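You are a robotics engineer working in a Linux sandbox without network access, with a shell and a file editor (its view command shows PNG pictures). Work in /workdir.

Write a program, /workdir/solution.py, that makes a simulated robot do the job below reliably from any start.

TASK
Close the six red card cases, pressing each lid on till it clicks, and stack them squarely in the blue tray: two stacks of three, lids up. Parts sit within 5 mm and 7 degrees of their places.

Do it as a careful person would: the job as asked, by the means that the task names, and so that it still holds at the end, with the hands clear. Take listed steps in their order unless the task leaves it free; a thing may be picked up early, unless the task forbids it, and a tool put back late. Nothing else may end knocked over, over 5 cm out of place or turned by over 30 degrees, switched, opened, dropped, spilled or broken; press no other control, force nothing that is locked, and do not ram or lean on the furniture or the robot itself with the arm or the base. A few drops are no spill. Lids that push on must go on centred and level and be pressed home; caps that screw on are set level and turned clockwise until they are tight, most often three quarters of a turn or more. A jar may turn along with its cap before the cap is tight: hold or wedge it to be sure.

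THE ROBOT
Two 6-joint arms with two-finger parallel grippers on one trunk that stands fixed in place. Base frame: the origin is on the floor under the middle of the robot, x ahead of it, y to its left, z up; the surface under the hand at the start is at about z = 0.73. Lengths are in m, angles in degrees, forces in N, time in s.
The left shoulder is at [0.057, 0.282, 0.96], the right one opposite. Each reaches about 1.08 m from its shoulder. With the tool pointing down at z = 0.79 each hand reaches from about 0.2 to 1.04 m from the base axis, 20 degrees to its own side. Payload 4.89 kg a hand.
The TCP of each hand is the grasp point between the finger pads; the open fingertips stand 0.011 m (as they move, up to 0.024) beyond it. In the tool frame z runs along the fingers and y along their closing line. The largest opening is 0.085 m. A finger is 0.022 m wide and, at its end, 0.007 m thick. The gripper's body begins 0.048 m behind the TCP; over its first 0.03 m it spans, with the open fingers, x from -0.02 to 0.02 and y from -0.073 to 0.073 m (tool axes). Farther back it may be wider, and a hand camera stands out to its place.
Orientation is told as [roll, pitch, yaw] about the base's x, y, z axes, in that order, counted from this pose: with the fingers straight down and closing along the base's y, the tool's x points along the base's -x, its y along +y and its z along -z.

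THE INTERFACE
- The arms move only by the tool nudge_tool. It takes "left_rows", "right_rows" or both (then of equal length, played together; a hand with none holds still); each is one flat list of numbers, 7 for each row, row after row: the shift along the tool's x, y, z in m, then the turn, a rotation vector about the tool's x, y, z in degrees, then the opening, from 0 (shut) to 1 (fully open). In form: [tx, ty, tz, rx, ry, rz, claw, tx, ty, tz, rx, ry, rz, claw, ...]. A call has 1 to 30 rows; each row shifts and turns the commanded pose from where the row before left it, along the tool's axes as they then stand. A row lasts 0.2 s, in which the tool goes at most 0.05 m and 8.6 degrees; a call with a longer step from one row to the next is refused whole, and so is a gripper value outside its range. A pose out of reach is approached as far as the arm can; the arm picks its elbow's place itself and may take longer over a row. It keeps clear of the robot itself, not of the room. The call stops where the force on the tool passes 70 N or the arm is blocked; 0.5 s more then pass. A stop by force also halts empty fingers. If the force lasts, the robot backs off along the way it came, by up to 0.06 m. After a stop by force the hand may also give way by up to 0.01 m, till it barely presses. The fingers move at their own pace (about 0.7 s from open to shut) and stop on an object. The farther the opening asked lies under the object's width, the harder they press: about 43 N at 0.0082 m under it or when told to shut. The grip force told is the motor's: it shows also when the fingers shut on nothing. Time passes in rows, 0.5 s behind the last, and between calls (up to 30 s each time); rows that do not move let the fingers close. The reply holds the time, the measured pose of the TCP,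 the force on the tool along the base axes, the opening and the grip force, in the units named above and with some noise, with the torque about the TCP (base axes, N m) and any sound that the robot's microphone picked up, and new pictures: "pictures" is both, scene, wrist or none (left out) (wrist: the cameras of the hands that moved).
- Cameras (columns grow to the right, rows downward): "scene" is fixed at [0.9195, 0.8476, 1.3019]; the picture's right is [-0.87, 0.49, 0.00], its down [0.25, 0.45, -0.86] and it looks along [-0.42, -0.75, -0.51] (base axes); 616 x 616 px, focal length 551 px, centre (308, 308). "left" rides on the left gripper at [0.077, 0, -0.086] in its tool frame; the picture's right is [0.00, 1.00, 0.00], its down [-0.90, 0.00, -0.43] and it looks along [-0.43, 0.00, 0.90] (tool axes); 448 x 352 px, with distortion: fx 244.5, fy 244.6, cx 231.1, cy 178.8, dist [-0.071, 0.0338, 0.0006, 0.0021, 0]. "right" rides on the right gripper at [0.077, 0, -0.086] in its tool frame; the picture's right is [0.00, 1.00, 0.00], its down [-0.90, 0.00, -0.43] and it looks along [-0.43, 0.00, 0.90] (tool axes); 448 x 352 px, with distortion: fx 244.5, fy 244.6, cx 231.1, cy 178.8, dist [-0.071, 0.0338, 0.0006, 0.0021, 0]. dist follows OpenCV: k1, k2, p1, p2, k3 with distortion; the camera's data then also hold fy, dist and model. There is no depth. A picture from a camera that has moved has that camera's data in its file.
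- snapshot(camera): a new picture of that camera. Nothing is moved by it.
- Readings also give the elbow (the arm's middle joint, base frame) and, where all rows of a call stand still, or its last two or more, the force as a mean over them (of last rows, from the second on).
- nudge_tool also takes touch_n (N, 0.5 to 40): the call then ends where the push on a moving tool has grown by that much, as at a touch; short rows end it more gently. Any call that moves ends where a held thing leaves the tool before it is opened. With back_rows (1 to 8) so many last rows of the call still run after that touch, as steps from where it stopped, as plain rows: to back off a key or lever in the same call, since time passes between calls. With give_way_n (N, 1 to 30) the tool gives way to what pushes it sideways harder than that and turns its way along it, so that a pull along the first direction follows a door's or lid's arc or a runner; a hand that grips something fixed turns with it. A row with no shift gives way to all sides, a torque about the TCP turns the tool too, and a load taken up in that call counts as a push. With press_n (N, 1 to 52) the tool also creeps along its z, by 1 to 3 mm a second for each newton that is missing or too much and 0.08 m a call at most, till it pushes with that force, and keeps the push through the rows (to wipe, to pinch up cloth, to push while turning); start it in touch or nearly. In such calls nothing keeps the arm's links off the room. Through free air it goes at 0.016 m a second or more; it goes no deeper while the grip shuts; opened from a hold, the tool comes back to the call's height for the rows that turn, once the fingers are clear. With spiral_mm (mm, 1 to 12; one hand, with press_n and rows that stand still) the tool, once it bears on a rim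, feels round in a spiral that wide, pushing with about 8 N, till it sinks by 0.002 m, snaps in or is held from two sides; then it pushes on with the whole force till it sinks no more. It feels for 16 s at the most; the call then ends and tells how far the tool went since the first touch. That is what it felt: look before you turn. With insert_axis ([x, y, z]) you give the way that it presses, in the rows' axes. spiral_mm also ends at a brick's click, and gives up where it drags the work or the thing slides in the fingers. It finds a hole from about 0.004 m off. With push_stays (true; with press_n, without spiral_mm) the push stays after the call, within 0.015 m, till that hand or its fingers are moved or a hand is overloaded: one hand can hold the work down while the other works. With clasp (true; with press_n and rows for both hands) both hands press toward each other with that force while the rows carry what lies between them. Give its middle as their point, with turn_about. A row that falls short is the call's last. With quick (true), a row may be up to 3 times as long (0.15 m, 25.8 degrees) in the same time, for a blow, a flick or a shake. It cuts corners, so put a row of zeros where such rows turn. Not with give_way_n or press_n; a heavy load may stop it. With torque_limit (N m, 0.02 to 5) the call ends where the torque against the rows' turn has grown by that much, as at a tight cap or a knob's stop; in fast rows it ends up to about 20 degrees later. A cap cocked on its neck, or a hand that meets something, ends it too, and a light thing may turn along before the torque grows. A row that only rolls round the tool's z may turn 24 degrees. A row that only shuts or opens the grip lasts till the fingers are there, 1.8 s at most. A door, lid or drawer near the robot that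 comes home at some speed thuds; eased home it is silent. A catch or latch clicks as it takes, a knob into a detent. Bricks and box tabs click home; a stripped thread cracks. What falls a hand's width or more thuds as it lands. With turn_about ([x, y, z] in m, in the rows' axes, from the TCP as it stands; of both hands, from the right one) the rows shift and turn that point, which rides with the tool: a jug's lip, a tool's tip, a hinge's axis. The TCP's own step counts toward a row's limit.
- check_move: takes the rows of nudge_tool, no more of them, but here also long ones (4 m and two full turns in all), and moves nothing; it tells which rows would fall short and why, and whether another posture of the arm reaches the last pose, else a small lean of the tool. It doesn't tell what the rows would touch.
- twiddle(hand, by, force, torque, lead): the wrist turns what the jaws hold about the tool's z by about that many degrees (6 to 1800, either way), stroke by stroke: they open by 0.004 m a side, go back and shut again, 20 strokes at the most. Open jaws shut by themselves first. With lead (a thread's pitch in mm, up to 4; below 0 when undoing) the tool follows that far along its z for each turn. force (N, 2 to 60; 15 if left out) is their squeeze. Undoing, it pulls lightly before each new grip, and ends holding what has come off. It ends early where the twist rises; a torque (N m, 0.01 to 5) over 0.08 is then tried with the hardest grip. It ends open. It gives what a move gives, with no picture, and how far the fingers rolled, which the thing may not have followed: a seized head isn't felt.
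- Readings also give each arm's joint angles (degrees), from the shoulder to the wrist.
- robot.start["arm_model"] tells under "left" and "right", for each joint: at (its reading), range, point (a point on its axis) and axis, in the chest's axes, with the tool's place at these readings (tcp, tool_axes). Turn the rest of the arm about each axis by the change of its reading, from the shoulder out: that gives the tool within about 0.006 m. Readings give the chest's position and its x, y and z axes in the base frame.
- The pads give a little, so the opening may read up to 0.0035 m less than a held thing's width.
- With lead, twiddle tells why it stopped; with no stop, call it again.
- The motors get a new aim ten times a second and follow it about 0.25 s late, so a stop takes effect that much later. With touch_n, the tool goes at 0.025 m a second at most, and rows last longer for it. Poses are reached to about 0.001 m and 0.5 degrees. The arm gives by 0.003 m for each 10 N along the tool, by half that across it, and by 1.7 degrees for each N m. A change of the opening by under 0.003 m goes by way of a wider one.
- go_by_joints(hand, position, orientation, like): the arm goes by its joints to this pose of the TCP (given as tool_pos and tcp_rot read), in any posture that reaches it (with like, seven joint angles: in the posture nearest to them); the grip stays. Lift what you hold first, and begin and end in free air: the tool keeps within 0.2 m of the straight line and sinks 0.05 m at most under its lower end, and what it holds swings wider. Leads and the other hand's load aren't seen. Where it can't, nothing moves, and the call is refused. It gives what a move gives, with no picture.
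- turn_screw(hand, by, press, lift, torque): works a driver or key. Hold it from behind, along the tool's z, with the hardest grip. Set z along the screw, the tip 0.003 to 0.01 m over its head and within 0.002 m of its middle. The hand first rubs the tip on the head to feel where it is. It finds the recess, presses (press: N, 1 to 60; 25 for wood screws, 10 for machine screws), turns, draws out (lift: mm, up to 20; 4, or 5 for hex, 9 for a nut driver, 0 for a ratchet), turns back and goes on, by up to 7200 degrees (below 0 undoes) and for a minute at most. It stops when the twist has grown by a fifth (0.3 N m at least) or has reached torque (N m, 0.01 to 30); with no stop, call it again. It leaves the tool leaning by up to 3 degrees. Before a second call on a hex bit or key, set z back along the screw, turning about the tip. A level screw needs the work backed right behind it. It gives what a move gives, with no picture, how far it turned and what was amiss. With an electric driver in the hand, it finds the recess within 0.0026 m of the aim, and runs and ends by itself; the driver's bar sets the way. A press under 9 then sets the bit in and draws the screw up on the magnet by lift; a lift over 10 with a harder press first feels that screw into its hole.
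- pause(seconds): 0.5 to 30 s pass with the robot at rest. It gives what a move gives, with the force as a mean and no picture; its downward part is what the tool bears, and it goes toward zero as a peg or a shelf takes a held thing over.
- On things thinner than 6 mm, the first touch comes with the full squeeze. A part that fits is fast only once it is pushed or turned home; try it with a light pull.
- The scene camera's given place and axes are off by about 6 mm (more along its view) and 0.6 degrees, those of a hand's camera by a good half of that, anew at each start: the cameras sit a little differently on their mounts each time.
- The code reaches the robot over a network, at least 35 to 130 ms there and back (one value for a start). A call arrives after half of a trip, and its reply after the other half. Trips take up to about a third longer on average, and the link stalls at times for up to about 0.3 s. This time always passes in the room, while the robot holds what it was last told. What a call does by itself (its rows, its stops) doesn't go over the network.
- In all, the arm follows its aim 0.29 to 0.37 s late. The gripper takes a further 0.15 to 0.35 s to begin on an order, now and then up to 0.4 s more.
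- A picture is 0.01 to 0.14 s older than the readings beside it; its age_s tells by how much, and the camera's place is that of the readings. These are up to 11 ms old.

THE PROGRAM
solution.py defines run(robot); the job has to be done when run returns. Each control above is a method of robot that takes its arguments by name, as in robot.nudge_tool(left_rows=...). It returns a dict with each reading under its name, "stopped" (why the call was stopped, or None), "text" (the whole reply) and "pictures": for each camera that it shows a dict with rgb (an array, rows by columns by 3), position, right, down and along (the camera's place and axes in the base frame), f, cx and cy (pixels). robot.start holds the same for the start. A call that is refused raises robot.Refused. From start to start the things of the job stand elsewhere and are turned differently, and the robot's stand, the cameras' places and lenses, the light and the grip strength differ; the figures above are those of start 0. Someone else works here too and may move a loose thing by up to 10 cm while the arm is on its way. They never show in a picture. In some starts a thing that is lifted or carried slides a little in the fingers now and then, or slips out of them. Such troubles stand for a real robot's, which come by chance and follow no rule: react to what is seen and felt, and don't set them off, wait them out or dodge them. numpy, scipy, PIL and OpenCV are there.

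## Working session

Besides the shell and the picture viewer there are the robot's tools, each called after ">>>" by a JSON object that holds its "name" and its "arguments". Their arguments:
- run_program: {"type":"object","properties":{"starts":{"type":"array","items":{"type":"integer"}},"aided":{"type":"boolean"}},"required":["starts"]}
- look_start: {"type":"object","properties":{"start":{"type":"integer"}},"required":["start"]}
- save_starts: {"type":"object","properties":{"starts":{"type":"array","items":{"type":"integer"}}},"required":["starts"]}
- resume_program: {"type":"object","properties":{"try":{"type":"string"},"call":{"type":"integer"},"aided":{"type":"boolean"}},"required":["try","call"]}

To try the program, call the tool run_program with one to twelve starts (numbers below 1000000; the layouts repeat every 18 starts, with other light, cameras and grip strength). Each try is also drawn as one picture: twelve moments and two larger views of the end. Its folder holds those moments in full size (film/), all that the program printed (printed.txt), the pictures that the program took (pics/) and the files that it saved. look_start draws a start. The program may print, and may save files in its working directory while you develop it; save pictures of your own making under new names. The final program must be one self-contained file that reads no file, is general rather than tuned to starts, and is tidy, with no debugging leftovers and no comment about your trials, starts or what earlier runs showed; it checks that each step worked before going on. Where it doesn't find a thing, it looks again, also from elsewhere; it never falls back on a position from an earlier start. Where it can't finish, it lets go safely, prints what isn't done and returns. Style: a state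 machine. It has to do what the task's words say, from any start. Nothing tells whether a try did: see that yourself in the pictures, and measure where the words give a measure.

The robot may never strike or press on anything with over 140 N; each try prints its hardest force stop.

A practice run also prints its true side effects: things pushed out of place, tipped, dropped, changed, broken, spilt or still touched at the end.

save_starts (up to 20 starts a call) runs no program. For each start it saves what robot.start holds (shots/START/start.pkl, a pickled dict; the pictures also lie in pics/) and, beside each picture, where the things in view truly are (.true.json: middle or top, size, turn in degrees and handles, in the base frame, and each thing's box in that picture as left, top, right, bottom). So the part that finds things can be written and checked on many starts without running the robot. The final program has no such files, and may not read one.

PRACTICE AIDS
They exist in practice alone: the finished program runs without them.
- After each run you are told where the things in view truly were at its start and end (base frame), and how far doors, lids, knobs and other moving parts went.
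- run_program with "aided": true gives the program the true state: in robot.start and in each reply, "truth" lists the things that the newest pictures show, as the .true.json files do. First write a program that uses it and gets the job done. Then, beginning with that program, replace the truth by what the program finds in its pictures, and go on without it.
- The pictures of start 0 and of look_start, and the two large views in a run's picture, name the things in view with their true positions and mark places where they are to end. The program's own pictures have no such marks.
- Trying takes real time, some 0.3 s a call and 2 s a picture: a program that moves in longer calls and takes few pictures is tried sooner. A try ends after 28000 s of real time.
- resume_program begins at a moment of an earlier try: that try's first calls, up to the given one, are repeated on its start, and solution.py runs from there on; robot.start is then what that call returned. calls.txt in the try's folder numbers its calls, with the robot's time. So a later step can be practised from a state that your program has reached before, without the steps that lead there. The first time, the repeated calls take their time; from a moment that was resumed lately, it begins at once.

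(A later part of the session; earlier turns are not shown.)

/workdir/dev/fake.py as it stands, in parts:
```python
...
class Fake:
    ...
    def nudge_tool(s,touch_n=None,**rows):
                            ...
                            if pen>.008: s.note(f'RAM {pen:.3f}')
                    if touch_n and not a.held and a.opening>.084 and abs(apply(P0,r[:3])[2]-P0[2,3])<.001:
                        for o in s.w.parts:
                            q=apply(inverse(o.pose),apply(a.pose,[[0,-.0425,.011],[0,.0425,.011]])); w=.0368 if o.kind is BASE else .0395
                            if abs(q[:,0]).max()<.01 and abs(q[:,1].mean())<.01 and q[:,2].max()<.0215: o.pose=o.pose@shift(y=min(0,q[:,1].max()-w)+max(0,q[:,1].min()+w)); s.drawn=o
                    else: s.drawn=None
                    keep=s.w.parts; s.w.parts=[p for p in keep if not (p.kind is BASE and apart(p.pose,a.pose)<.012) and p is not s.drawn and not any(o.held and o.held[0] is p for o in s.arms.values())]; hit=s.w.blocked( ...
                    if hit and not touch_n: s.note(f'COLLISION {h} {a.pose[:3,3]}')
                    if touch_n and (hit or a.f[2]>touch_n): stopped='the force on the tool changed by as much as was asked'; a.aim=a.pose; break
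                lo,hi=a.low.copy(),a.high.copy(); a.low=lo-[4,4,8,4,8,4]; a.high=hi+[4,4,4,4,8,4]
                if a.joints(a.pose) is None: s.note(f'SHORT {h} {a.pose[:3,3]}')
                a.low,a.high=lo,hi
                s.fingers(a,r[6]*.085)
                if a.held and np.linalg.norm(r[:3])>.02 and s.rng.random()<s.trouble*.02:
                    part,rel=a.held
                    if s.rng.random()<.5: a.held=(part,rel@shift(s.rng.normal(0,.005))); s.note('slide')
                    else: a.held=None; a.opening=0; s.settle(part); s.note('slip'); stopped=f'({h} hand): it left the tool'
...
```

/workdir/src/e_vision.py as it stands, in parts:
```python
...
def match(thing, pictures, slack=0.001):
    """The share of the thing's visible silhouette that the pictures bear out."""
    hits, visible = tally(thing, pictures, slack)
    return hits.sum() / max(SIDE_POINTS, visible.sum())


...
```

>>> {"name": "run_program", "arguments": {"starts": [72,73,74,75,76,79], "aided": true}}

```text
start 72: the program ran to its end; ended at 587 s after 384 calls; force stops 0; side effects: none; picture: runs/012_start72/film.png
truly, at the start (base frame, m): red case base middle [0.568, 0.108, 0.753], turned -57.0 degrees; red case base middle [0.703, 0.367, 0.753], turned 87.0 degrees; red case base middle [0.585, -0.038, 0.753], turned 6.0 degrees; red case base middle [0.559, -0.425, 0.753], turned 82.0 degrees; red case base middle [0.704, -0.198, 0.753], turned 94.0 degrees; red case base middle [0.816, -0.355, 0.753], turned -88.0 degrees; red case lid middle [0.588, 0.44, 0.753], turned 108.0 degrees; red case lid middle [0.703, 0.208, 0.753], turned 92.0 degrees; red case lid middle [0.817, 0.365, 0.753], turned -88.0 degrees; red case lid middle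 [0.575, -0.18, 0.753], turned 16.0 degrees; red case lid middle [0.703, -0.357, 0.753], turned -93.0 degrees; red case lid middle [0.818, -0.195, 0.753], turned 88.0 degrees; closing kit board middle [0.708, 0.005, 0.748], turned -90.0 degrees; stacking tray middle [0.748, 0.005, 0.749], turned -90.0 degrees
truly, at the end (base frame, m): red case base middle [0.589, 0.082, 0.753], turned -90.0 degrees; red case base middle [0.586, -0.038, 0.753], turned 6.0 degrees; red case base middle [0.559, -0.425, 0.753], turned 82.0 degrees; red case base middle [0.703, -0.2, 0.753], turned 94.0 degrees; red case base middle [0.807, -0.358, 0.753], turned -88.0 degrees; red case lid middle [0.588, 0.44, 0.753], turned 108.0 degrees; red case lid middle [0.703, 0.208, 0.753], turned 92.0 degrees; red case lid middle [0.595, -0.019, 0.775], turned 91.0 degrees; red case lid middle [0.703, -0.2, 0.756], turned 94.0 degrees; red case lid middle [0.703, 0.369, 0.756], turned -92.0 degrees; red case lid middle [0.807, -0.358, 0.756], turned 92.0 degrees; reject base with a missing corner middle [0.42, 0.71, 0.861], turned 98.0 degrees; ribbed case lid middle [0.27, 0.74, 0.864], turned -7.0 degrees; card case middle [0.27, 0.74, 0.861], turned -7.0 degrees
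CLOSE: the lid does not go on
CLOSE: the lid is not where the hand took it
RECOVER: there is no free spot to set the part down
RECOVER: there is no free spot to set the part down
RECOVER: there is no free spot to set the part down
RECOVER: the lid slipped out of the left hand
SURVEY: the parts that show do not add up to six cases
Not done: 6 cases are not stacked, and 3 of them are not closed.

start 73: the program ran to its end; ended at 864 s after 517 calls; force stops 0; side effects: none; picture: runs/012_start73/film.png
truly, at the start (base frame, m): red case base middle [0.532, 0.156, 0.753], turned 132.0 degrees; red case base middle [0.653, 0.467, 0.753], turned 87.0 degrees; red case base middle [0.766, 0.305, 0.753], turned -92.0 degrees; red case base middle [0.537, -0.194, 0.753], turned 109.0 degrees; red case base middle [0.654, -0.098, 0.753], turned 94.0 degrees; red case base middle [0.779, -0.344, 0.752], turned -84.0 degrees; red case lid middle [0.508, 0.456, 0.753], turned 79.0 degrees; red case lid middle [0.653, 0.308, 0.753], turned 92.0 degrees; red case lid middle [0.767, 0.465, 0.753], turned -88.0 degrees; red case lid middle [0.52, -0.012, 0.753], turned -61.0 degrees; red case lid middle [0.653, -0.257, 0.753], turned -93.0 degrees; red case lid middle [0.768, -0.095, 0.753], turned 88.0 degrees; stacking tray middle [0.698, 0.105, 0.749], turned -90.0 degrees; closing kit board middle [0.658, 0.105, 0.748], turned -90.0 degrees
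truly, at the end (base frame, m): red case base middle [0.698, 0.163, 0.759], turned -180.0 degrees; red case base middle [0.698, 0.162, 0.809], turned 1.0 degrees; red case base middle [0.698, 0.163, 0.784], turned 180.0 degrees; red case base middle [0.697, 0.047, 0.809], turned -180.0 degrees; red case base middle [0.697, 0.047, 0.784], turned -180.0 degrees; red case lid middle [0.697, 0.046, 0.762], turned -180.0 degrees; red case lid middle [0.698, 0.163, 0.762], turned -180.0 degrees; red case lid middle [0.698, 0.163, 0.787], turned 0.0 degrees; red case lid middle [0.697, 0.047, 0.812], turned 0.0 degrees; red case lid middle [0.698, 0.162, 0.812], turned 1.0 degrees; red case lid middle [0.697, 0.047, 0.787], turned -180.0 degrees
SURVEY: the parts that show do not add up to six cases
HAND_OVER: out of reach
PICK: the base is not where it was
CLOSE: the lid does not go on
Done: six closed cases stand in the tray, in two stacks of three.

start 74: the program ran to its end; ended at 968 s after 603 calls; force stops 0; side effects: none; picture: runs/012_start74/film.png
truly, at the start (base frame, m): red case base middle [0.636, 0.01, 0.753], turned -30.0 degrees; red case base middle [0.753, 0.417, 0.753], turned 87.0 degrees; red case base middle [0.866, 0.255, 0.753], turned -92.0 degrees; red case base middle [0.62, -0.389, 0.753], turned -78.0 degrees; red case base middle [0.754, -0.148, 0.753], turned 94.0 degrees; red case base middle [0.866, -0.305, 0.753], turned -88.0 degrees; red case lid middle [0.604, 0.492, 0.75], turned -86.0 degrees; red case lid middle [0.713, 0.261, 0.753], turned -142.0 degrees; red case lid middle [0.867, 0.415, 0.753], turned -88.0 degrees; red case lid middle [0.632, -0.203, 0.753], turned 77.0 degrees; red case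 lid middle [0.753, -0.307, 0.753], turned -93.0 degrees; red case lid middle [0.868, -0.145, 0.753], turned 88.0 degrees; closing kit board middle [0.758, 0.055, 0.748], turned -90.0 degrees; stacking tray middle [0.798, 0.055, 0.749], turned -90.0 degrees
truly, at the end (base frame, m): red case base middle [0.801, 0.115, 0.759], turned 0.0 degrees; red case base middle [0.8, 0.113, 0.809], turned 0.0 degrees; red case base middle [0.801, 0.116, 0.784], turned 179.0 degrees; red case base middle [0.802, -0.003, 0.784], turned 0.0 degrees; red case base middle [0.802, -0.001, 0.809], turned 0.0 degrees; red case lid middle [0.8, 0.113, 0.812], turned -180.0 degrees; red case lid middle [0.801, 0.116, 0.787], turned 180.0 degrees; red case lid middle [0.801, -0.001, 0.762], turned 0.0 degrees; red case lid middle [0.801, 0.115, 0.762], turned 180.0 degrees; red case lid middle [0.802, -0.001, 0.812], turned -180.0 degrees; red case lid middle [0.802, -0.003, 0.787], turned 180.0 degrees; reject base with a missing corner middle [0.47, 0.76, 0.861], turned 98.0 degrees; ribbed case lid middle [0.32, 0.79, 0.864], turned -7.0 degrees; card case middle [0.32, 0.79, 0.861], turned -7.0 degrees
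HAND_OVER: the upturned lid slipped out of the left hand
HAND_OVER: a finger met the lid
PICK: the base is not where it was
MOVE: the lid slipped out of the right hand
Done: six closed cases stand in the tray, in two stacks of three.

start 75: the program ran to its end; ended at 689 s after 426 calls; force stops 0; side effects: none; picture: runs/012_start75/film.png
truly, at the start (base frame, m): red case base middle [0.541, 0.31, 0.753], turned -87.0 degrees; red case base middle [0.653, 0.467, 0.753], turned 87.0 degrees; red case base middle [0.766, 0.305, 0.753], turned -92.0 degrees; red case base middle [0.54, -0.257, 0.753], turned -93.0 degrees; red case base middle [0.542, 0.114, 0.753], turned 169.0 degrees; red case base middle [0.766, -0.255, 0.753], turned -88.0 degrees; red case lid middle [0.536, 0.554, 0.752], turned -67.0 degrees; red case lid middle [0.653, 0.308, 0.753], turned 92.0 degrees; red case lid middle [0.767, 0.465, 0.753], turned -88.0 degrees; red case lid middle [0.539, -0.098, 0.753], turned -88.0 degrees; red case lid middle [0.653, -0.257, 0.753], turned -93.0 degrees; red case lid middle [0.768, -0.095, 0.753], turned 88.0 degrees; closing kit board middle [0.658, 0.105, 0.748], turned -90.0 degrees; stacking tray middle [0.698, 0.105, 0.749], turned -90.0 degrees
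truly, at the end (base frame, m): red case base middle [0.699, 0.162, 0.784], turned -180.0 degrees; red case base middle [0.698, 0.162, 0.809], turned 0.0 degrees; red case base middle [0.699, 0.048, 0.784], turned 0.0 degrees; red case base middle [0.698, 0.162, 0.759], turned -180.0 degrees; red case base middle [0.698, 0.047, 0.809], turned 0.0 degrees; red case lid middle [0.699, 0.162, 0.787], turned -180.0 degrees; red case lid middle [0.699, 0.046, 0.762], turned 1.0 degrees; red case lid middle [0.699, 0.048, 0.787], turned -180.0 degrees; red case lid middle [0.698, 0.162, 0.762], turned 0.0 degrees; red case lid middle [0.698, 0.162, 0.812], turned -180.0 degrees; red case lid middle [0.698, 0.047, 0.812], turned -179.0 degrees
Done: six closed cases stand in the tray, in two stacks of three.

start 76: the program ran to its end; ended at 686 s after 437 calls; force stops 0; side effects: none; picture: runs/012_start76/film.png
truly, at the start (base frame, m): red case base middle [0.573, 0.033, 0.753], turned -50.0 degrees; red case base middle [0.703, 0.417, 0.753], turned 87.0 degrees; red case base middle [0.816, 0.255, 0.753], turned -92.0 degrees; red case base middle [0.59, -0.307, 0.753], turned -93.0 degrees; red case base middle [0.704, -0.148, 0.753], turned 94.0 degrees; red case base middle [0.816, -0.305, 0.753], turned -88.0 degrees; red case lid middle [0.574, 0.333, 0.753], turned 160.0 degrees; red case lid middle [0.703, 0.258, 0.753], turned 92.0 degrees; red case lid middle [0.817, 0.415, 0.753], turned -88.0 degrees; red case lid middle [0.569, -0.147, 0.753], turned -53.0 degrees; red case lid middle [0.703, -0.307, 0.753], turned -93.0 degrees; red case lid middle [0.818, -0.145, 0.753], turned 88.0 degrees; closing kit board middle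 [0.708, 0.055, 0.748], turned -90.0 degrees; stacking tray middle [0.748, 0.055, 0.749], turned -90.0 degrees
truly, at the end (base frame, m): red case base middle [0.75, -0.002, 0.759], turned 0.0 degrees; red case base middle [0.749, 0.112, 0.759], turned -1.0 degrees; red case base middle [0.749, 0.115, 0.809], turned -180.0 degrees; red case base middle [0.751, 0.115, 0.784], turned 0.0 degrees; red case base middle [0.752, -0.002, 0.784], turned 180.0 degrees; red case base middle [0.746, -0.003, 0.809], turned 0.0 degrees; red case lid middle [0.75, -0.002, 0.762], turned -180.0 degrees; red case lid middle [0.749, 0.115, 0.812], turned 0.0 degrees; red case lid middle [0.746, -0.003, 0.812], turned -180.0 degrees; red case lid middle [0.751, 0.115, 0.787], turned 0.0 degrees; red case lid middle [0.749, 0.112, 0.762], turned 179.0 degrees; red case lid middle [0.752, -0.002, 0.787], turned 180.0 degrees; reject base with a missing corner middle [0.42, 0.76, 0.861], turned 98.0 degrees; ribbed case lid middle [0.27, 0.79, 0.864], turned -7.0 degrees; card case middle [0.27, 0.79, 0.861], turned -7.0 degrees
STACK: the case does not come to rest at its place
Done: six closed cases stand in the tray, in two stacks of three.

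start 79: the program ran to its end; ended at 797 s after 511 calls; force stops 0; side effects: none; picture: runs/012_start79/film.png
truly, at the start (base frame, m): red case base middle [0.599, -0.006, 0.753], turned -1.0 degrees; red case base middle [0.699, 0.421, 0.753], turned 66.0 degrees; red case base middle [0.816, 0.205, 0.753], turned -92.0 degrees; red case base middle [0.577, -0.328, 0.753], turned 9.0 degrees; red case base middle [0.704, -0.198, 0.753], turned 94.0 degrees; red case base middle [0.816, -0.355, 0.753], turned -88.0 degrees; red case lid middle [0.574, 0.373, 0.753], turned -83.0 degrees; red case lid middle [0.703, 0.208, 0.753], turned 92.0 degrees; red case lid middle [0.817, 0.365, 0.753], turned -88.0 degrees; red case lid middle [0.594, -0.125, 0.753], turned 93.0 degrees; red case lid middle [0.703, -0.357, 0.753], turned -93.0 degrees; red case lid middle [0.818, -0.195, 0.753], turned 88.0 degrees; stacking tray middle [0.748, 0.005, 0.749], turned -90.0 degrees; closing kit board middle [0.708, 0.005, 0.748], turned -90.0 degrees
truly, at the end (base frame, m): red case base middle [0.746, -0.053, 0.759], turned 0.0 degrees; red case base middle [0.749, 0.063, 0.759], turned 0.0 degrees; red case base middle [0.748, 0.061, 0.784], turned -180.0 degrees; red case base middle [0.748, -0.053, 0.809], turned -180.0 degrees; red case base middle [0.75, -0.053, 0.784], turned -180.0 degrees; red case base middle [0.749, 0.063, 0.809], turned 0.0 degrees; red case lid middle [0.749, 0.063, 0.762], turned -180.0 degrees; red case lid middle [0.748, -0.053, 0.812], turned -180.0 degrees; red case lid middle [0.746, -0.053, 0.762], turned 0.0 degrees; red case lid middle [0.75, -0.053, 0.787], turned -180.0 degrees; red case lid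 middle [0.748, 0.061, 0.787], turned 0.0 degrees; red case lid middle [0.749, 0.063, 0.812], turned -179.0 degrees; reject base with a missing corner middle [0.42, 0.71, 0.861], turned 98.0 degrees; ribbed case lid middle [0.27, 0.74, 0.864], turned -7.0 degrees; card case middle [0.27, 0.74, 0.861], turned -7.0 degrees
CLOSE: the lid does not go on
Done: six closed cases stand in the tray, in two stacks of three.
```

View /workdir/runs/012_start76/film.png

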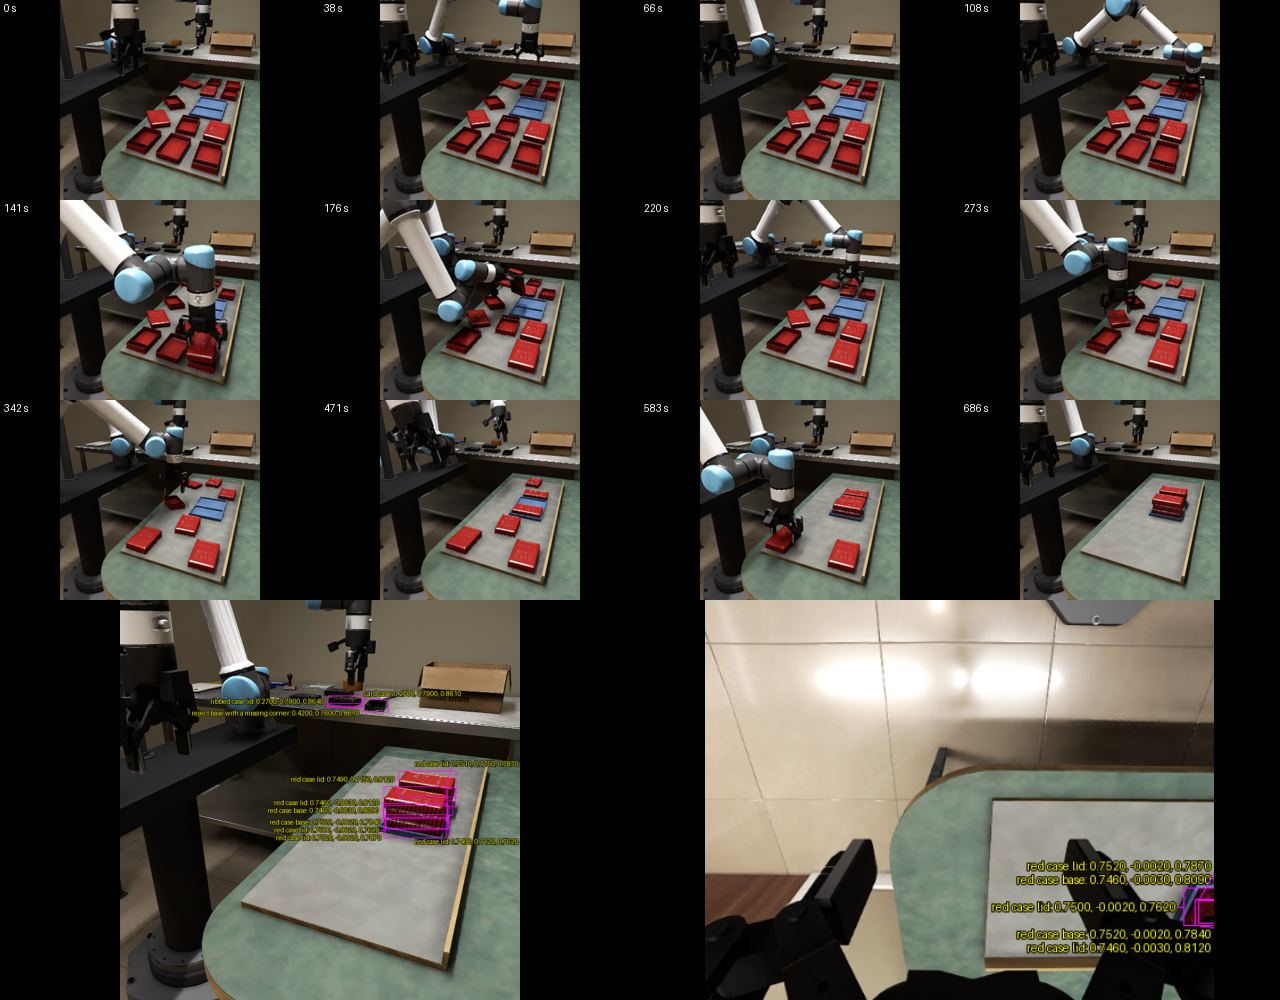

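```bash
cd /workdir; export OMP_NUM_THREADS=1; for n in 72 73 74; do python3 dev/rp.py 012_start$n 0 9999 > /tmp/l$n.txt 2>&1; done & for n in 75 76 79; do python3 dev/rp.py 012_start$n 0 9999 > /tmp/l$n.txt 2>&1; done; wait; grep -H '>>' /tmp/l7*.txt | cut -c6-
```

```text
l72.txt:   >> 105 CLOSE: the lid does not go on
l72.txt:   >> 286 CLOSE: the lid is not where the hand took it
l72.txt:   >> 306 RECOVER: there is no free spot to set the part down
l72.txt:   >> 326 RECOVER: there is no free spot to set the part down
l72.txt:   >> 345 RECOVER: there is no free spot to set the part down
l72.txt:   >> 357 RECOVER: the lid slipped out of the left hand
l72.txt:   >> 380 SURVEY: the parts that show do not add up to six cases
l72.txt:   >> 383 Not done: 6 cases are not stacked, and 3 of them are not closed.
l73.txt:   >> 23 SURVEY: the parts that show do not add up to six cases
l73.txt:   >> 118 HAND_OVER: out of reach
l73.txt:   >> 245 PICK: the base is not where it was
l73.txt:   >> 326 CLOSE: the lid does not go on
l73.txt:   >> 516 Done: six closed cases stand in the tray, in two stacks of three.
l74.txt:   >> 72 HAND_OVER: the upturned lid slipped out of the left hand
l74.txt:   >> 117 HAND_OVER: a finger met the lid
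l74.txt:   >> 342 PICK: the base is not where it was
l74.txt:   >> 389 MOVE: the lid slipped out of the right hand
l74.txt:   >> 602 Done: six closed cases stand in the tray, in two stacks of three.
l75.txt:   >> 425 Done: six closed cases stand in the tray, in two stacks of three.
l76.txt:   >> 279 STACK: the case does not come to rest at its place
l76.txt:   >> 436 Done: six closed cases stand in the tray, in two stacks of three.
l79.txt:   >> 121 CLOSE: the lid does not go on
l79.txt:   >> 510 Done: six closed cases stand in the tray, in two stacks of three.
```

```bash
cd /workdir && sh() { awk -v a=$2 -v b=$3 '{n=($1==">>")?$2:$1} n>=a && n<=b' /tmp/l$1.txt | sed 's/changed by as much as was asked/TOUCH/; s/  */ /g' | cut -c1-170; }; sh 72 64 105; echo; sh 79 78 100
```

```text
64 hand_over/park l 12 t 110.7 [ 447.2 419.5 1002.3] err [-2.8 -0.5 2.3] F [ 0.8 0.0 -0.2] T [-0.03, -0.02, 0.01] 0.0853 
65 close/sight r 14 t 114.2 [ 810.5 -490.3 807.3] err [-1.8 -0.5 -3.6] F [ 0.2 -0.4 -1.3] T [0.0, 0.0, 0.01] 0.0802 
66 close/sight/look pic right
67 close/sight r 5 t 116.1 [ 808.2 -384.2 810.9] err [ 0.5 -0.3 -0.0] F [ 1.3 -1.4 0.3] T [0.02, -0.01, 0.03] 0.0802 
68 close/sight/look pic right
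69 close r 2 t 117.3 [ 800.7 -362.2 810.5] err [ 0.1 -0.1 0.9] F [0.3 0.1 0.7] T [0.01, -0.02, -0.02] 0.0802 
70 close/settle r 2 t 118.5 [ 801.0 -362.0 801.5] err [0.4 0.1 1.9] F [ 0.0 -0.3 -0.2] T [0.01, 0.0, 0.02] 0.0802 
71 close/settle r 2 t 119.6 [ 801.2 -361.9 798.9] err [ 0.6 0.2 -0.7] F [-0.1 0.0 -0.2] T [0.01, 0.02, -0.02] 0.0802 
72 close/settle r 2 t 120.7 [ 800.4 -362.1 799.7] err [-0.2 -0.0 0.1] F [-0.1 0.5 -0.8] T [0.01, 0.01, 0.03] 0.0802 
73 close/<genexpr>/feel r 7 t 122.8 [ 799.8 -361.3 790.2] err [-0.8 0.8 0.6] F [-0.2 -0.4 0.5] T [0.0, 0.0, 0.05] 0.0802 
74 close/<genexpr>/feel r 7 t 124.6 [ 804.6 -357.4 790.2] err [-2.2 -2.1 0.6] F [ 0.6 -0.7 1.1] T [0.07, 0.06, -0.04] 0.0802 6 (right): TOUCH; 
75 close r 1 t 125.6 [ 804.2 -357.6 809.1] err [-0.4 -0.2 -1.1] F [-0.7 -0.2 0.0] T [0.04, 0.02, -0.02] 0.0802 
76 close/sight r 5 t 127.3 [ 810.7 -491.8 810.6] err [-1.5 -2.1 -0.3] F [ 0.3 -0.3 -1.0] T [0.0, 0.03, 0.01] 0.0802 
77 close/sight/look pic right
78 close/sight r 5 t 129.3 [ 807.8 -382.7 811.8] err [-0.2 0.7 0.1] F [0.0 0.2 0.6] T [-0.03, 0.0, 0.0] 0.0802 
79 close/sight/look pic right
80 close r 2 t 131.4 [ 815.4 -350.2 811.3] err [2.6 0.1 1.0] F [ 0.4 -0.2 -0.1] T [0.01, 0.0, -0.01] 0.0802 
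81 close/settle r 2 t 133.4 [ 812.1 -349.3 800.4] err [-0.7 1.0 0.1] F [-0.1 -0.7 0.6] T [-0.02, -0.04, -0.01] 0.0802 
82 close/settle r 2 t 134.5 [ 812.7 -350.1 800.3] err [-0.1 0.2 0.0] F [ 0.7 0.3 -0.6] T [0.0, 0.02, 0.02] 0.0802 
83 close/<genexpr>/feel r 7 t 136.7 [ 812.9 -350.2 791.1] err [0.1 0.1 0.8] F [-0.3 -0.4 0.7] T [0.01, 0.02, -0.01] 0.0802 
84 close/<genexpr>/feel r 7 t 138.8 [ 806.7 -356.2 792.6] err [0.1 0.8 2.3] F [-0.5 0.5 3.2] T [0.25, -0.15, -0.01] 0.0802 
85 close/<genexpr>/feel r 8 t 141.1 [ 803.8 -359.0 786.5] err [0.9 1.2 5.8] F [ 0.7 -0.1 0.4] T [-0.04, -0.02, -0.04] 0.0802 8 (right): TOUCH; 
86 close r 1 t 142.0 [ 804.0 -357.8 805.8] err [ 0.2 1.2 -0.7] F [ 0.2 -0.8 -0.6] T [-0.02, 0.02, 0.02] 0.0802 
87 close/sight r 5 t 143.7 [ 812.8 -489.7 812.1] err [ 0.2 -0.3 0.4] F [0.0 0.5 0.0] T [-0.01, 0.0, 0.03] 0.0802 
88 close/sight/look pic right
89 close/sight r 5 t 145.6 [ 808.9 -384.1 811.5] err [ 0.9 -0.6 -0.2] F [-0.1 -0.2 0.1] T [0.0, 0.06, 0.0] 0.0802 
90 close/sight/look pic right
91 close r 2 t 146.8 [ 800.7 -353.4 810.6] err [ 0.7 -1.7 0.3] F [ 0.5 0.0 -0.1] T [0.03, -0.02, -0.03] 0.0802 
92 close/settle r 2 t 147.9 [ 799.8 -350.7 800.4] err [-0.2 1.0 0.1] F [-0.3 -0.1 -0.1] T [0.02, -0.01, 0.03] 0.0802 
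93 close/settle r 2 t 149.1 [ 800.4 -351.2 800.6] err [0.4 0.5 0.3] F [-0.2 0.4 0.2] T [0.01, 0.0, 0.01] 0.0802 
94 close/<genexpr>/feel r 8 t 151.4 [ 798.9 -352.0 790.0] err [-1.1 -0.3 -0.3] F [ 0.2 -0.3 0.5] T [-0.03, -0.01, 0.02] 0.0802 
95 close/<genexpr>/feel r 7 t 153.5 [ 805.2 -356.3 790.9] err [-1.5 1.7 0.6] F [ 0.4 -1.0 0.2] T [0.05, 0.08, 0.04] 0.0802 7 (right): TOUCH; 
96 close r 1 t 154.4 [ 804.1 -356.8 810.1] err [-1.1 -0.5 -0.8] F [-0.6 0.0 0.3] T [-0.02, 0.0, 0.01] 0.0802 
97 close/sight r 5 t 156.2 [ 812.4 -491.6 813.3] err [ 0.4 -1.2 1.6] F [-0.1 0.8 0.1] T [-0.02, -0.01, 0.0] 0.0802 
98 close/sight/look pic right
99 close/sight r 5 t 158.0 [ 807.0 -382.1 809.9] err [-0.2 2.4 -1.1] F [ 0.6 0.9 -0.2] T [0.0, 0.0, 0.01] 0.0802 
100 close/sight/look pic right
101 close r 2 t 159.3 [ 812.8 -361.5 809.2] err [ 0.4 1.2 -0.5] F [-0.6 0.6 0.0] T [-0.04, -0.04, 0.01] 0.0802 
102 close/settle r 2 t 160.4 [ 812.6 -363.3 799.6] err [ 0.2 -0.6 -0.1] F [-0.5 0.8 0.0] T [0.03, -0.01, 0.01] 0.0802 
103 close/<genexpr>/feel r 7 t 162.5 [ 812.3 -364.5 789.2] err [-0.1 -1.8 -0.5] F [-1.3 -0.7 -0.3] T [0.03, -0.01, -0.02] 0.0802 
104 close/<genexpr>/feel r 7 t 164.3 [ 808.3 -359.6 791.0] err [ 2.7 -3.2 1.3] F [-0.3 -0.5 0.4] T [-0.04, -0.06, -0.01] 0.0802 6 (right): TOUCH; 
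105 close r 1 t 165.2 [ 808.5 -360.6 810.7] err [ 0.2 -1.0 -0.3] F [0.0 0.4 0.3] T [0.02, 0.01, 0.03] 0.0802 
 >> 105 CLOSE: the lid does not go on

78 hand_over/take/grip r 1 t 139.5 [684.5 0.4 869.3] err [-0.4 -0.6 0.3] F [-4.1 -2.1 0.8] T [0.17, 0.02, 0.02] 0.0799 
79 hand_over/release/grip l 1 t 140.8 [669.6 25.1 900.9] err [0.4 0.1 0.2] F [-0.1 0.3 -0.1] T [0.02, 0.02, -0.01] 0.085 
80 hand_over l 2 t 141.9 [630.8 92.9 922.8] err [0.2 1.0 1.5] F [-1.0 0.2 -0.7] T [-0.02, -0.02, -0.01] 0.085 
81 hand_over/park l 12 t 145.1 [450.4 418.4 999.9] err [ 0.4 -1.6 -0.1] F [-0.2 0.7 0.5] T [-0.01, -0.02, 0.02] 0.085 
82 close/sight r 14 t 148.6 [ 812.9 -486.9 810.7] err [0.4 0.5 1.2] F [ 0.6 -0.3 -0.1] T [-0.02, 0.02, 0.0] 0.0799 
83 close/sight/look pic right
84 close/sight r 5 t 150.4 [ 810.4 -383.4 811.5] err [ 2.0 -1.9 2.0] F [-0.5 0.3 -0.3] T [-0.03, 0.05, -0.01] 0.0799 
85 close/sight/look pic right
86 close r 2 t 151.6 [ 800.6 -359.3 807.0] err [-1.2 0.4 -1.3] F [-0.3 0.2 -0.4] T [0.0, 0.03, 0.0] 0.0799 
87 close/settle r 2 t 152.7 [ 801.6 -359.4 797.4] err [-0.2 0.3 -0.9] F [ 0.3 -0.1 -0.2] T [0.03, -0.03, -0.03] 0.0799 
88 close/settle r 2 t 153.8 [ 801.6 -359.4 797.3] err [-0.2 0.3 -1.0] F [-0.2 -0.5 -0.2] T [0.01, 0.01, -0.01] 0.0799 
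89 close/settle r 2 t 154.9 [ 801.5 -359.9 798.9] err [-0.3 -0.2 0.6] F [ 0.5 -0.2 -0.3] T [-0.01, -0.01, -0.01] 0.0799 
90 close/<genexpr>/feel r 8 t 157.2 [ 801.5 -358.7 788.8] err [-0.3 1.0 0.5] F [ 0.1 -0.1 0.0] T [-0.06, 0.01, -0.01] 0.0799 
91 close/<genexpr>/feel r 7 t 158.7 [ 805.7 -356.2 789.5] err [-2.3 -3.3 1.2] F [0.4 0.3 2.1] T [-0.13, 0.1, -0.04] 0.0799 5 (right): TOUCH; 
92 close r 1 t 159.6 [ 805.3 -356.2 807.3] err [-0.4 0.0 -2.2] F [ 0.6 -0.4 0.1] T [0.0, 0.0, 0.02] 0.0799 
93 close/sight r 5 t 161.3 [ 812.3 -486.9 811.6] err [-0.6 0.5 2.1] F [ 0.3 0.2 -0.1] T [0.06, 0.03, 0.02] 0.0799 
94 close/sight/look pic right
95 close/sight r 5 t 163.1 [ 807.3 -383.3 810.8] err [ 0.2 -0.9 0.6] F [-0.7 0.0 0.0] T [0.01, -0.01, -0.01] 0.0799 
96 close/sight/look pic right
97 close r 2 t 164.3 [ 812.6 -348.3 809.6] err [0.2 0.7 0.6] F [-0.2 -0.5 0.5] T [0.01, 0.0, 0.01] 0.0799 
98 close/settle r 2 t 165.4 [ 812.2 -348.1 798.7] err [-0.2 0.9 -0.3] F [ 1.0 -0.8 0.2] T [0.02, 0.0, 0.01] 0.0799 
99 close/settle r 2 t 166.5 [ 812.4 -349.3 798.6] err [ 0.0 -0.3 -0.4] F [0.4 0.3 0.5] T [0.0, 0.02, 0.01] 0.0799 
100 close/<genexpr>/feel r 7 t 168.6 [ 812.7 -349.4 788.0] err [ 0.3 -0.4 -1.0] F [ 0.6 -1.0 0.2] T [0.03, 0.05, -0.03] 0.0799 
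```

```bash
cd /workdir && cat > dev/h1.py <<'EOF'
import sys,re
for n in sys.argv[1:]:
    L=[l for l in open(f'/tmp/l{n}.txt') if re.match(r'\d+ (close|hand_over/take|pick/take)',l)]
    out='';prev=''
    for l in L:
        w=l.split()[1]
        if 'take' in w: src='H' if 'hand' in w else 'P'; new=True; continue
        if w=='close/sight' and new:
            m=re.search(r'\[(.*?)\]',l).group(1).split(); out+=f"\n {n} {l.split()[0]} {src}{l.split()[2]} "; new=False
        if w=='close/sight' and prev not in('close/sight/look',): out+=' |'
        if 'feel' in w:
            F=[float(x) for x in re.search(r'F \[(.*?)\]',l).group(1).split()]
            out+=('T' if 'as was asked' in l else '.')+(f'{F[2]:.0f}' if abs(F[2])>1.5 else '')
        if 'snap' in l: out+='*'
        if w=='close/press/release/grip': out+=' '+re.search(r'\[(.*?)\]',l).group(1)
        if 'press_on_top' in w: out+='^'
        prev=w
    print(out)
EOF
python3 dev/h1.py 72 73 74 75 76 79 | grep .
```

```text
 72 65 Hr  |.T |..3T |.T |.T
 72 153 Hl  |....T* 702.9 368.2 765.7
 72 175 Pr  |....T*  807.0 -359.9  766.5
 72 198 Pr  |..2T |.3.3T2 |.T3 |....T*  703.4 -203.0  768.7
 72 265 Pl  |.2.3.4.4T |T |
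 73 94 Hl  |....T* 652.9 464.4 767.7
 73 165 Hl  |....T* 756.1 303.2 769.6
 73 185 Pl  |....T* 551.2 172.9 764.5
 73 208 Pr  |....T*  538.2 -196.5  765.4
 73 230 Pr  |....T* 655.1 -99.0 766.4
 73 287 Pl  |....T |.T2 |T |.T2
 73 360 Pr  |.T4 |..3..T* 538.2 -37.3 763.6
 74 166 Hr  |.T |....T*  857.8 -302.3  763.0
 74 211 Hr  |..T |T2 |.T |....T*  758.5 -147.1  766.7
 74 265 Pl  |....T 742.1 412.4 770.7^^T3*^^
 74 292 Pl  |.T |....T2* 852.8 255.2 766.1
 74 326 Pr  |....T* 651.7  34.6 767.4
 74 420 Pr  |....3T2 |....T |....T  638.8 -251.2  762.4^^T2*^^
 75 80 Hl  |....T* 653.2 466.1 762.7
 75 112 Hr  |..T |.T |.T |....T*  543.2 -258.7  765.7
 75 164 Pl  |.T2 |.T |.T3 |....T* 757.4 307.0 763.9
 75 213 Pl  |....T2* 541.7 309.1 765.0
 75 235 Pr  |....T*  755.0 -257.4  765.2
 75 258 Pl  |..2T |.T |....T* 550.0 128.5 764.3
 76 78 Hr  |.....2*  805.7 -304.7  762.1
 76 112 Hl  |....T* 703.2 415.8 763.4
 76 133 Pl  |.T |....T* 806.1 254.4 762.8
 76 168 Pr  |....T*  589.9 -304.2  765.8
 76 192 Pr  |....T*  703.9 -147.1  765.7
 76 229 Pl  |....T-2* 588.3  -5.9 768.0
 79 82 Hr  |.T2 |.T3 |.T |.T2
 79 175 Hl  |....T* 807.9 203.9 763.3
 79 198 Pr  |....T*  808.6 -355.4  766.0
 79 222 Pr  |.T6 |....T*  705.9 -197.5  767.8
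 79 252 Pr  |....T* 597.4   0.6 765.2
 79 289 Pr  |....T*  590.6 -296.8  764.3
 79 328 Pl  |.T2 |..3T |.T |....T* 632.0 223.7 766.3
```

```bash
cd /workdir && sed -n 72,77p runs/012_start72/calls.txt | cut -c1-150; head -3 runs/012_start72/calls.txt | cut -c1-200; cat > dev/x1.py <<'EOF'
import numpy as np
from scipy.spatial.transform import Rotation as R
def run(robot):
    r=robot.start; np.set_printoptions(precision=1,suppress=True,floatmode='fixed')
    M=R.from_euler('xyz',r['right_tcp_rot'],degrees=True).as_matrix()@np.diag([-1,1,-1.])
    p0=np.array(r['right_tool_pos'])
    for k in range(13):
        d=M.T@np.array([.0007,.0007,0])
        r=robot.nudge_tool(right_rows=[*map(float,d),0,0,0,0]+[0]*7*3,pictures='wrist' if k in(0,8,12) else 'none')
        T=[(t['centre'],t['yaw'],t['tilt']) for t in r.get('truth') or [] if 'base' in t['name'] and abs(t['centre'][0]-.807)<.02 and t['centre'][1]<-.3] if k in(0,8,12) else ''
        print(k,(np.array(r['right_tool_pos'])-p0)*1000,np.array(r['right_force']),r['right_wrist_torque'],T)
EOF
cp dev/x1.py solution.py
```

```text
72 119.6 s nudge_tool
73 120.7 s nudge_tool
74 122.8 s nudge_tool
75 124.6 s nudge_tool
76 125.6 s nudge_tool
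77 127.3 s nudge_tool
1 2.3 s nudge_tool
2 2.4 s snapshot
3 2.6 s snapshot
```

>>> {"name": "resume_program", "arguments": {"try": "012_start72", "call": 74, "aided": true}}

```text
start 72: the program ran to its end; ended at 141 s after 13 calls; force stops 0; side effects: batch lid is still touched; picture: runs/013_start72/film.png
truly, at the start (base frame, m): red case base middle [0.568, 0.108, 0.753], turned -57.0 degrees; red case base middle [0.703, 0.367, 0.753], turned 87.0 degrees; red case base middle [0.585, -0.038, 0.753], turned 6.0 degrees; red case base middle [0.559, -0.425, 0.753], turned 82.0 degrees; red case base middle [0.704, -0.198, 0.753], turned 94.0 degrees; red case base middle [0.816, -0.355, 0.753], turned -88.0 degrees; red case lid middle [0.588, 0.44, 0.753], turned 108.0 degrees; red case lid middle [0.703, 0.208, 0.753], turned 92.0 degrees; red case lid middle [0.817, 0.365, 0.753], turned -88.0 degrees; red case lid middle [0.575, -0.18, 0.753], turned 16.0 degrees; red case lid middle [0.703, -0.357, 0.753], turned -93.0 degrees; red case lid middle [0.818, -0.195, 0.753], turned 88.0 degrees; closing kit board middle [0.708, 0.005, 0.748], turned -90.0 degrees; stacking tray middle [0.748, 0.005, 0.749], turned -90.0 degrees
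truly, at the end (base frame, m): red case base middle [0.568, 0.108, 0.753], turned -57.0 degrees; red case base middle [0.703, 0.367, 0.753], turned 87.0 degrees; red case base middle [0.585, -0.038, 0.753], turned 6.0 degrees; red case base middle [0.559, -0.425, 0.753], turned 82.0 degrees; red case base middle [0.704, -0.198, 0.753], turned 94.0 degrees; red case base middle [0.809, -0.351, 0.753], turned -87.0 degrees; red case lid middle [0.588, 0.44, 0.753], turned 108.0 degrees; red case lid middle [0.703, 0.208, 0.753], turned 92.0 degrees; red case lid middle [0.81, -0.352, 0.78], turned 92.0 degrees; red case lid middle [0.575, -0.18, 0.753], turned 16.0 degrees; red case lid middle [0.703, -0.357, 0.753], turned -93.0 degrees; red case lid middle [0.806, -0.195, 0.753], turned 88.0 degrees; stacking tray middle [0.748, 0.005, 0.749], turned -90.0 degrees; closing kit board middle [0.708, 0.005, 0.748], turned -90.0 degrees
0 [0.0 0.0 0.0] [-0.6 -0.1  0.4] [0.0, 0.01, 0.0] [([0.806, -0.356, 0.753], -87.0, 0)]
1 [0.8 0.3 0.2] [0.8 0.0 0.0] [-0.03, 0.0, -0.01] 
2 [1.2 2.1 0.1] [ 0.1 -0.7  0.6] [0.0, 0.04, 0.02] 
3 [ 1.9  2.3 -0.2] [-0.4 -0.3  0.1] [-0.04, 0.0, 0.03] 
4 [ 3.6  2.6 -0.1] [-0.1  0.0  0.0] [0.0, 0.0, -0.05] 
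5 [3.8 4.1 1.0] [0.2 0.3 2.7] [-0.11, 0.13, 0.02] 
6 [3.7 4.0 1.0] [ 0.7 -0.2  2.3] [-0.12, 0.13, 0.04] 
7 [4.3 4.4 0.9] [-0.2 -0.8  2.2] [-0.2, 0.13, 0.02] 
8 [5.2 6.1 1.3] [1.2 1.1 1.5] [-0.08, 0.08, -0.02] [([0.807, -0.354, 0.753], -87.0, 0)]
9 [5.9 6.3 1.0] [-0.5  0.0  2.2] [-0.17, 0.08, 0.02] 
10 [6.9 7.6 1.1] [0.4 0.1 2.1] [-0.15, 0.08, -0.01] 
11 [7.3 8.2 1.2] [ 0.1 -0.6  1.4] [-0.1, 0.04, -0.01] 
12 [8.1 8.6 1.1] [-0.5  0.5  2.1] [-0.16, 0.12, -0.01] [([0.809, -0.351, 0.753], -87.0, 0)]
```

```bash
cd /workdir && python3 dev/h1.py 54 55 67 | grep .; sh() { awk -v a=$2 -v b=$3 '{n=($1==">>")?$2:$1} n>=a && n<=b' /tmp/l$1.txt | sed 's/changed by as much as was asked/TOUCH/; s/  */ /g' | cut -c1-170; }; sh 72 262 292; echo; sh 74 270 284
```

```text
 54 63 Hr  |....T*  804.3 -356.6  767.0
 54 92 Hl  |....T* 702.8 367.2 765.9
 54 112 Pr  |....T*  703.6 -200.5  766.6
 54 219 Pl  |....T* 593.9 122.3 765.2
 55 100 Hl  |....T* 653.6 467.6 764.3
 55 130 Hr  |T |....T*  536.9 -189.2  768.1
 55 182 Pl  |....T* 756.0 306.1 765.7
 55 203 Pl  |....T-2* 552.3 172.1 764.9
 55 223 Pr  |....T* 654.8 -93.6 765.5
 55 331 Pl  |
 67 163 Hr  |....T*  855.0 -305.6  769.1
 67 192 Hl  |..T |
 67 236 Pl 
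262 pick/straddle/feel l 15 t 423.3 [589.2 264.3 761.7] err [ 0.1 0.1 -0.4] F [-0.6 -0.5 0.1] T [0.03, 0.02, 0.03] 0.0852 
263 pick/take/grip l 1 t 425.2 [589.1 264.3 762.0] err [-0.1 0.0 0.2] F [-0.2 0.3 -0.1] T [-0.02, 0.02, -0.03] 0.0801 
264 pick l 2 t 426.3 [588.5 264.0 809.5] err [-0.6 -0.3 0.6] F [-0.7 -0.1 -1.4] T [0.01, 0.03, -0.02] 0.0801 
265 close/sight l 9 t 428.9 [587.0 -51.5 809.2] err [-1.0 -2.2 0.2] F [ 0.0 -0.5 0.0] T [0.02, 0.01, 0.0] 0.0801 
266 close/sight/look pic left
267 close/sight l 5 t 430.8 [587.4 58.1 812.0] err [-0.7 2.1 -0.9] F [-0.4 0.2 -0.2] T [-0.01, 0.0, 0.0] 0.0801 
268 close/sight/look pic left
269 close l 2 t 432.1 [582.8 89.3 812.4] err [ 0.8 -0.0 0.7] F [-0.3 0.2 0.7] T [0.0, -0.02, 0.0] 0.0801 
270 close/settle l 2 t 433.2 [581.5 88.7 801.4] err [-0.5 -0.6 -0.3] F [ 0.5 0.1 -1.0] T [-0.04, 0.0, -0.02] 0.0801 
271 close/<genexpr>/feel l 7 t 435.4 [582.9 89.2 792.5] err [ 0.9 -0.1 0.8] F [0.2 0.5 1.7] T [0.1, -0.1, -0.01] 0.0801 
272 close/<genexpr>/feel l 7 t 437.5 [589.4 83.5 792.3] err [0.9 0.7 0.6] F [-0.5 0.7 3.4] T [0.22, -0.14, 0.05] 0.0801 
273 close/<genexpr>/feel l 8 t 439.8 [593.5 80.7 782.9] err [1.0 1.0 1.0] F [-0.6 0.4 4.4] T [-0.29, -0.1, -0.04] 0.0801 
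274 close/<genexpr>/feel l 6 t 441.8 [588.7 85.5 781.5] err [1.1 0.9 0.6] F [-0.2 -1.2 4.5] T [-0.28, -0.1, 0.03] 0.0801 
275 close/feel l 10 t 442.9 [589.1 85.6 781.0] err [ 0.6 1.9 15.1] F [-0.6 0.7 1.4] T [-0.07, -0.05, -0.03] 0.0801 3 (left): TOUCH; 
276 close l 1 t 443.8 [588.1 85.0 800.4] err [-1.0 -0.6 -0.6] F [1.0 0.7 0.5] T [-0.03, -0.03, 0.02] 0.0801 
277 close/sight l 6 t 445.7 [587.9 -50.1 811.6] err [-1.2 -0.3 -1.3] F [-0.2 0.0 -0.1] T [0.0, 0.0, 0.01] 0.0801 
278 close/sight/look pic left
279 close/sight l 5 t 447.6 [588.2 56.2 812.6] err [-0.4 -0.0 -0.3] F [-0.5 0.2 -0.1] T [0.01, -0.03, -0.03] 0.0801 
280 close/sight/look pic left
281 close l 2 t 448.9 [594.2 76.2 812.1] err [-0.9 -0.2 0.6] F [0.7 0.4 0.2] T [0.0, -0.02, -0.01] 0.0801 
282 close/settle l 2 t 450.1 [595.3 76.7 801.8] err [0.2 0.3 0.3] F [-1.2 -0.5 -0.9] T [-0.01, 0.04, 0.03] 0.0801 
283 close/<genexpr>/feel l 7 t 451.9 [596.4 77.1 797.6] err [1.3 0.7 6.1] F [ 0.3 0.5 -0.5] T [0.02, 0.0, -0.02] 0.0801 6 (left): TOUCH; 
284 close l 1 t 452.8 [596.2 77.2 817.5] err [-0.2 0.1 -0.1] F [-0.7 -1.2 0.2] T [-0.02, 0.0, 0.0] 0.0801 
285 close/sight l 5 t 454.5 [589.5 -54.1 815.6] err [ 0.3 -2.6 2.7] F [ 0.2 -0.7 -0.7] T [0.03, 0.0, 0.02] 0.0801 
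286 close/sight/look pic left
 >> 286 CLOSE: the lid is not where the hand took it
287 recover/empty_hands/put_on_board/set_down/travel l 4 t 456.4 [ 588.6 -175.0 803.6] err [ 0.4 1.5 -2.3] F [ 0.5 1.0 -0.3] T [0.0, -0.02, 0.03] 0.0801 
288 recover/empty_hands/put_on_board/set_down/settle l 2 t 457.5 [ 586.4 -174.9 778.7] err [-1.8 1.6 -1.2] F [ 0.0 -0.1 0.4] T [-0.02, 0.03, 0.01] 0.0801 
289 recover/empty_hands/put_on_board/set_down/settle l 2 t 458.6 [ 588.2 -175.7 780.1] err [0.0 0.8 0.2] F [-0.2 -0.6 -0.2] T [0.01, -0.04, 0.02] 0.0801 
290 recover/empty_hands/put_on_board/set_down/feel l 13 t 460.3 [ 588.6 -176.6 776.4] err [ 0.4 -0.1 15.5] F [-0.9 -0.4 0.6] T [0.02, 0.0, -0.01] 0.0801 5 (left): TOUCH; 
291 recover/empty_hands/put_on_board/set_down l 1 t 461.2 [ 587.4 -176.4 804.4] err [-0.8 0.1 -1.5] F [-0.1 0.2 0.0] T [-0.03, 0.02, 0.01] 0.0801 
292 recover/empty_hands/put_on_board/set_down/travel l 4 t 462.8 [ 587.7 -276.8 805.2] err [-0.5 -0.3 -0.7] F [-1.3 -0.1 -0.8] T [-0.02, -0.01, 0.01] 0.0801 

270 close/settle l 2 t 453.9 [735.1 407.6 801.4] err [ 0.0 -0.2 0.5] F [-0.1 -0.1 0.0] T [0.01, -0.03, -0.01] 0.0807 
271 close/<genexpr>/feel l 8 t 456.2 [734.6 406.9 789.5] err [-0.5 -0.9 -1.4] F [0.7 0.2 0.4] T [0.02, 0.01, 0.02] 0.0807 
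272 close/<genexpr>/feel l 7 t 458.3 [741.2 413.6 790.3] err [-0.7 -0.4 -0.6] F [-0.7 0.2 -0.2] T [0.03, -0.01, 0.01] 0.0807 
273 close/<genexpr>/feel l 8 t 460.6 [745.8 416.7 781.9] err [-0.2 -0.2 0.2] F [0.0 0.1 0.2] T [0.0, 0.0, -0.01] 0.0807 
274 close/<genexpr>/feel l 6 t 462.6 [740.6 412.1 781.1] err [-0.3 -0.1 0.4] F [0.3 0.7 0.3] T [0.01, 0.0, -0.01] 0.0807 
275 close/feel l 11 t 464.8 [740.9 413.0 772.4] err [-0.9 -0.1 6.7] F [-0.9 0.3 0.9] T [0.01, 0.11, 0.02] 0.0807 8 (left): TOUCH; 
276 close/press l 7 t 467.0 [741.6 412.4 770.8] err [ 0.7 -0.6 3.9] F [0.7 0.4 6.5] T [0.26, 0.26, 0.1] 0.0807 
277 close/press l 5 t 468.7 [741.9 412.5 770.5] err [ 1.0 -0.5 5.6] F [-1.5 -0.8 10.2] T [0.17, 0.45, 0.05] 0.0807 
278 close/press l 1 t 469.6 [742.2 412.5 771.8] err [0.3 0.0 1.3] F [ 0.5 -1.5 0.1] T [0.01, 0.09, 0.03] 0.0807 
279 close/press/release/grip l 1 t 470.9 [742.1 412.4 770.7] err [-0.0 -0.1 -0.8] F [-0.4 -0.1 0.3] T [0.0, -0.04, 0.02] 0.0851 
280 close/press l 2 t 472.1 [742.3 413.1 817.1] err [ 0.2 0.7 -0.8] F [-0.1 0.2 0.9] T [-0.06, 0.02, -0.01] 0.0851 
281 close/press/press_on_top/grip l 1 t 474.0 [742.5 413.1 817.3] err [0.2 0.2 0.0] F [ 0.2 0.3 -0.1] T [0.04, -0.02, -0.02] 0.0 
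282 close/press/press_on_top l 2 t 475.1 [743.0 417.6 803.0] err [ 0.2 -0.1 0.5] F [1.1 0.1 0.7] T [-0.01, 0.01, 0.03] 0.0 
283 close/press/press_on_top/feel l 17 t 479.1 [744.1 417.2 790.4] err [ 1.3 -0.5 13.9] F [-1.1 0.7 3.1] T [-0.01, 0.06, -0.01] 0.0 17 (left): TOUCH; heard: snap
284 close/press/press_on_top l 1 t 480.1 [743.5 416.4 809.3] err [ 0.7 -1.3 -1.2] F [ 0.2 -0.1 -0.3] T [0.01, 0.02, -0.01] 0.0 
```

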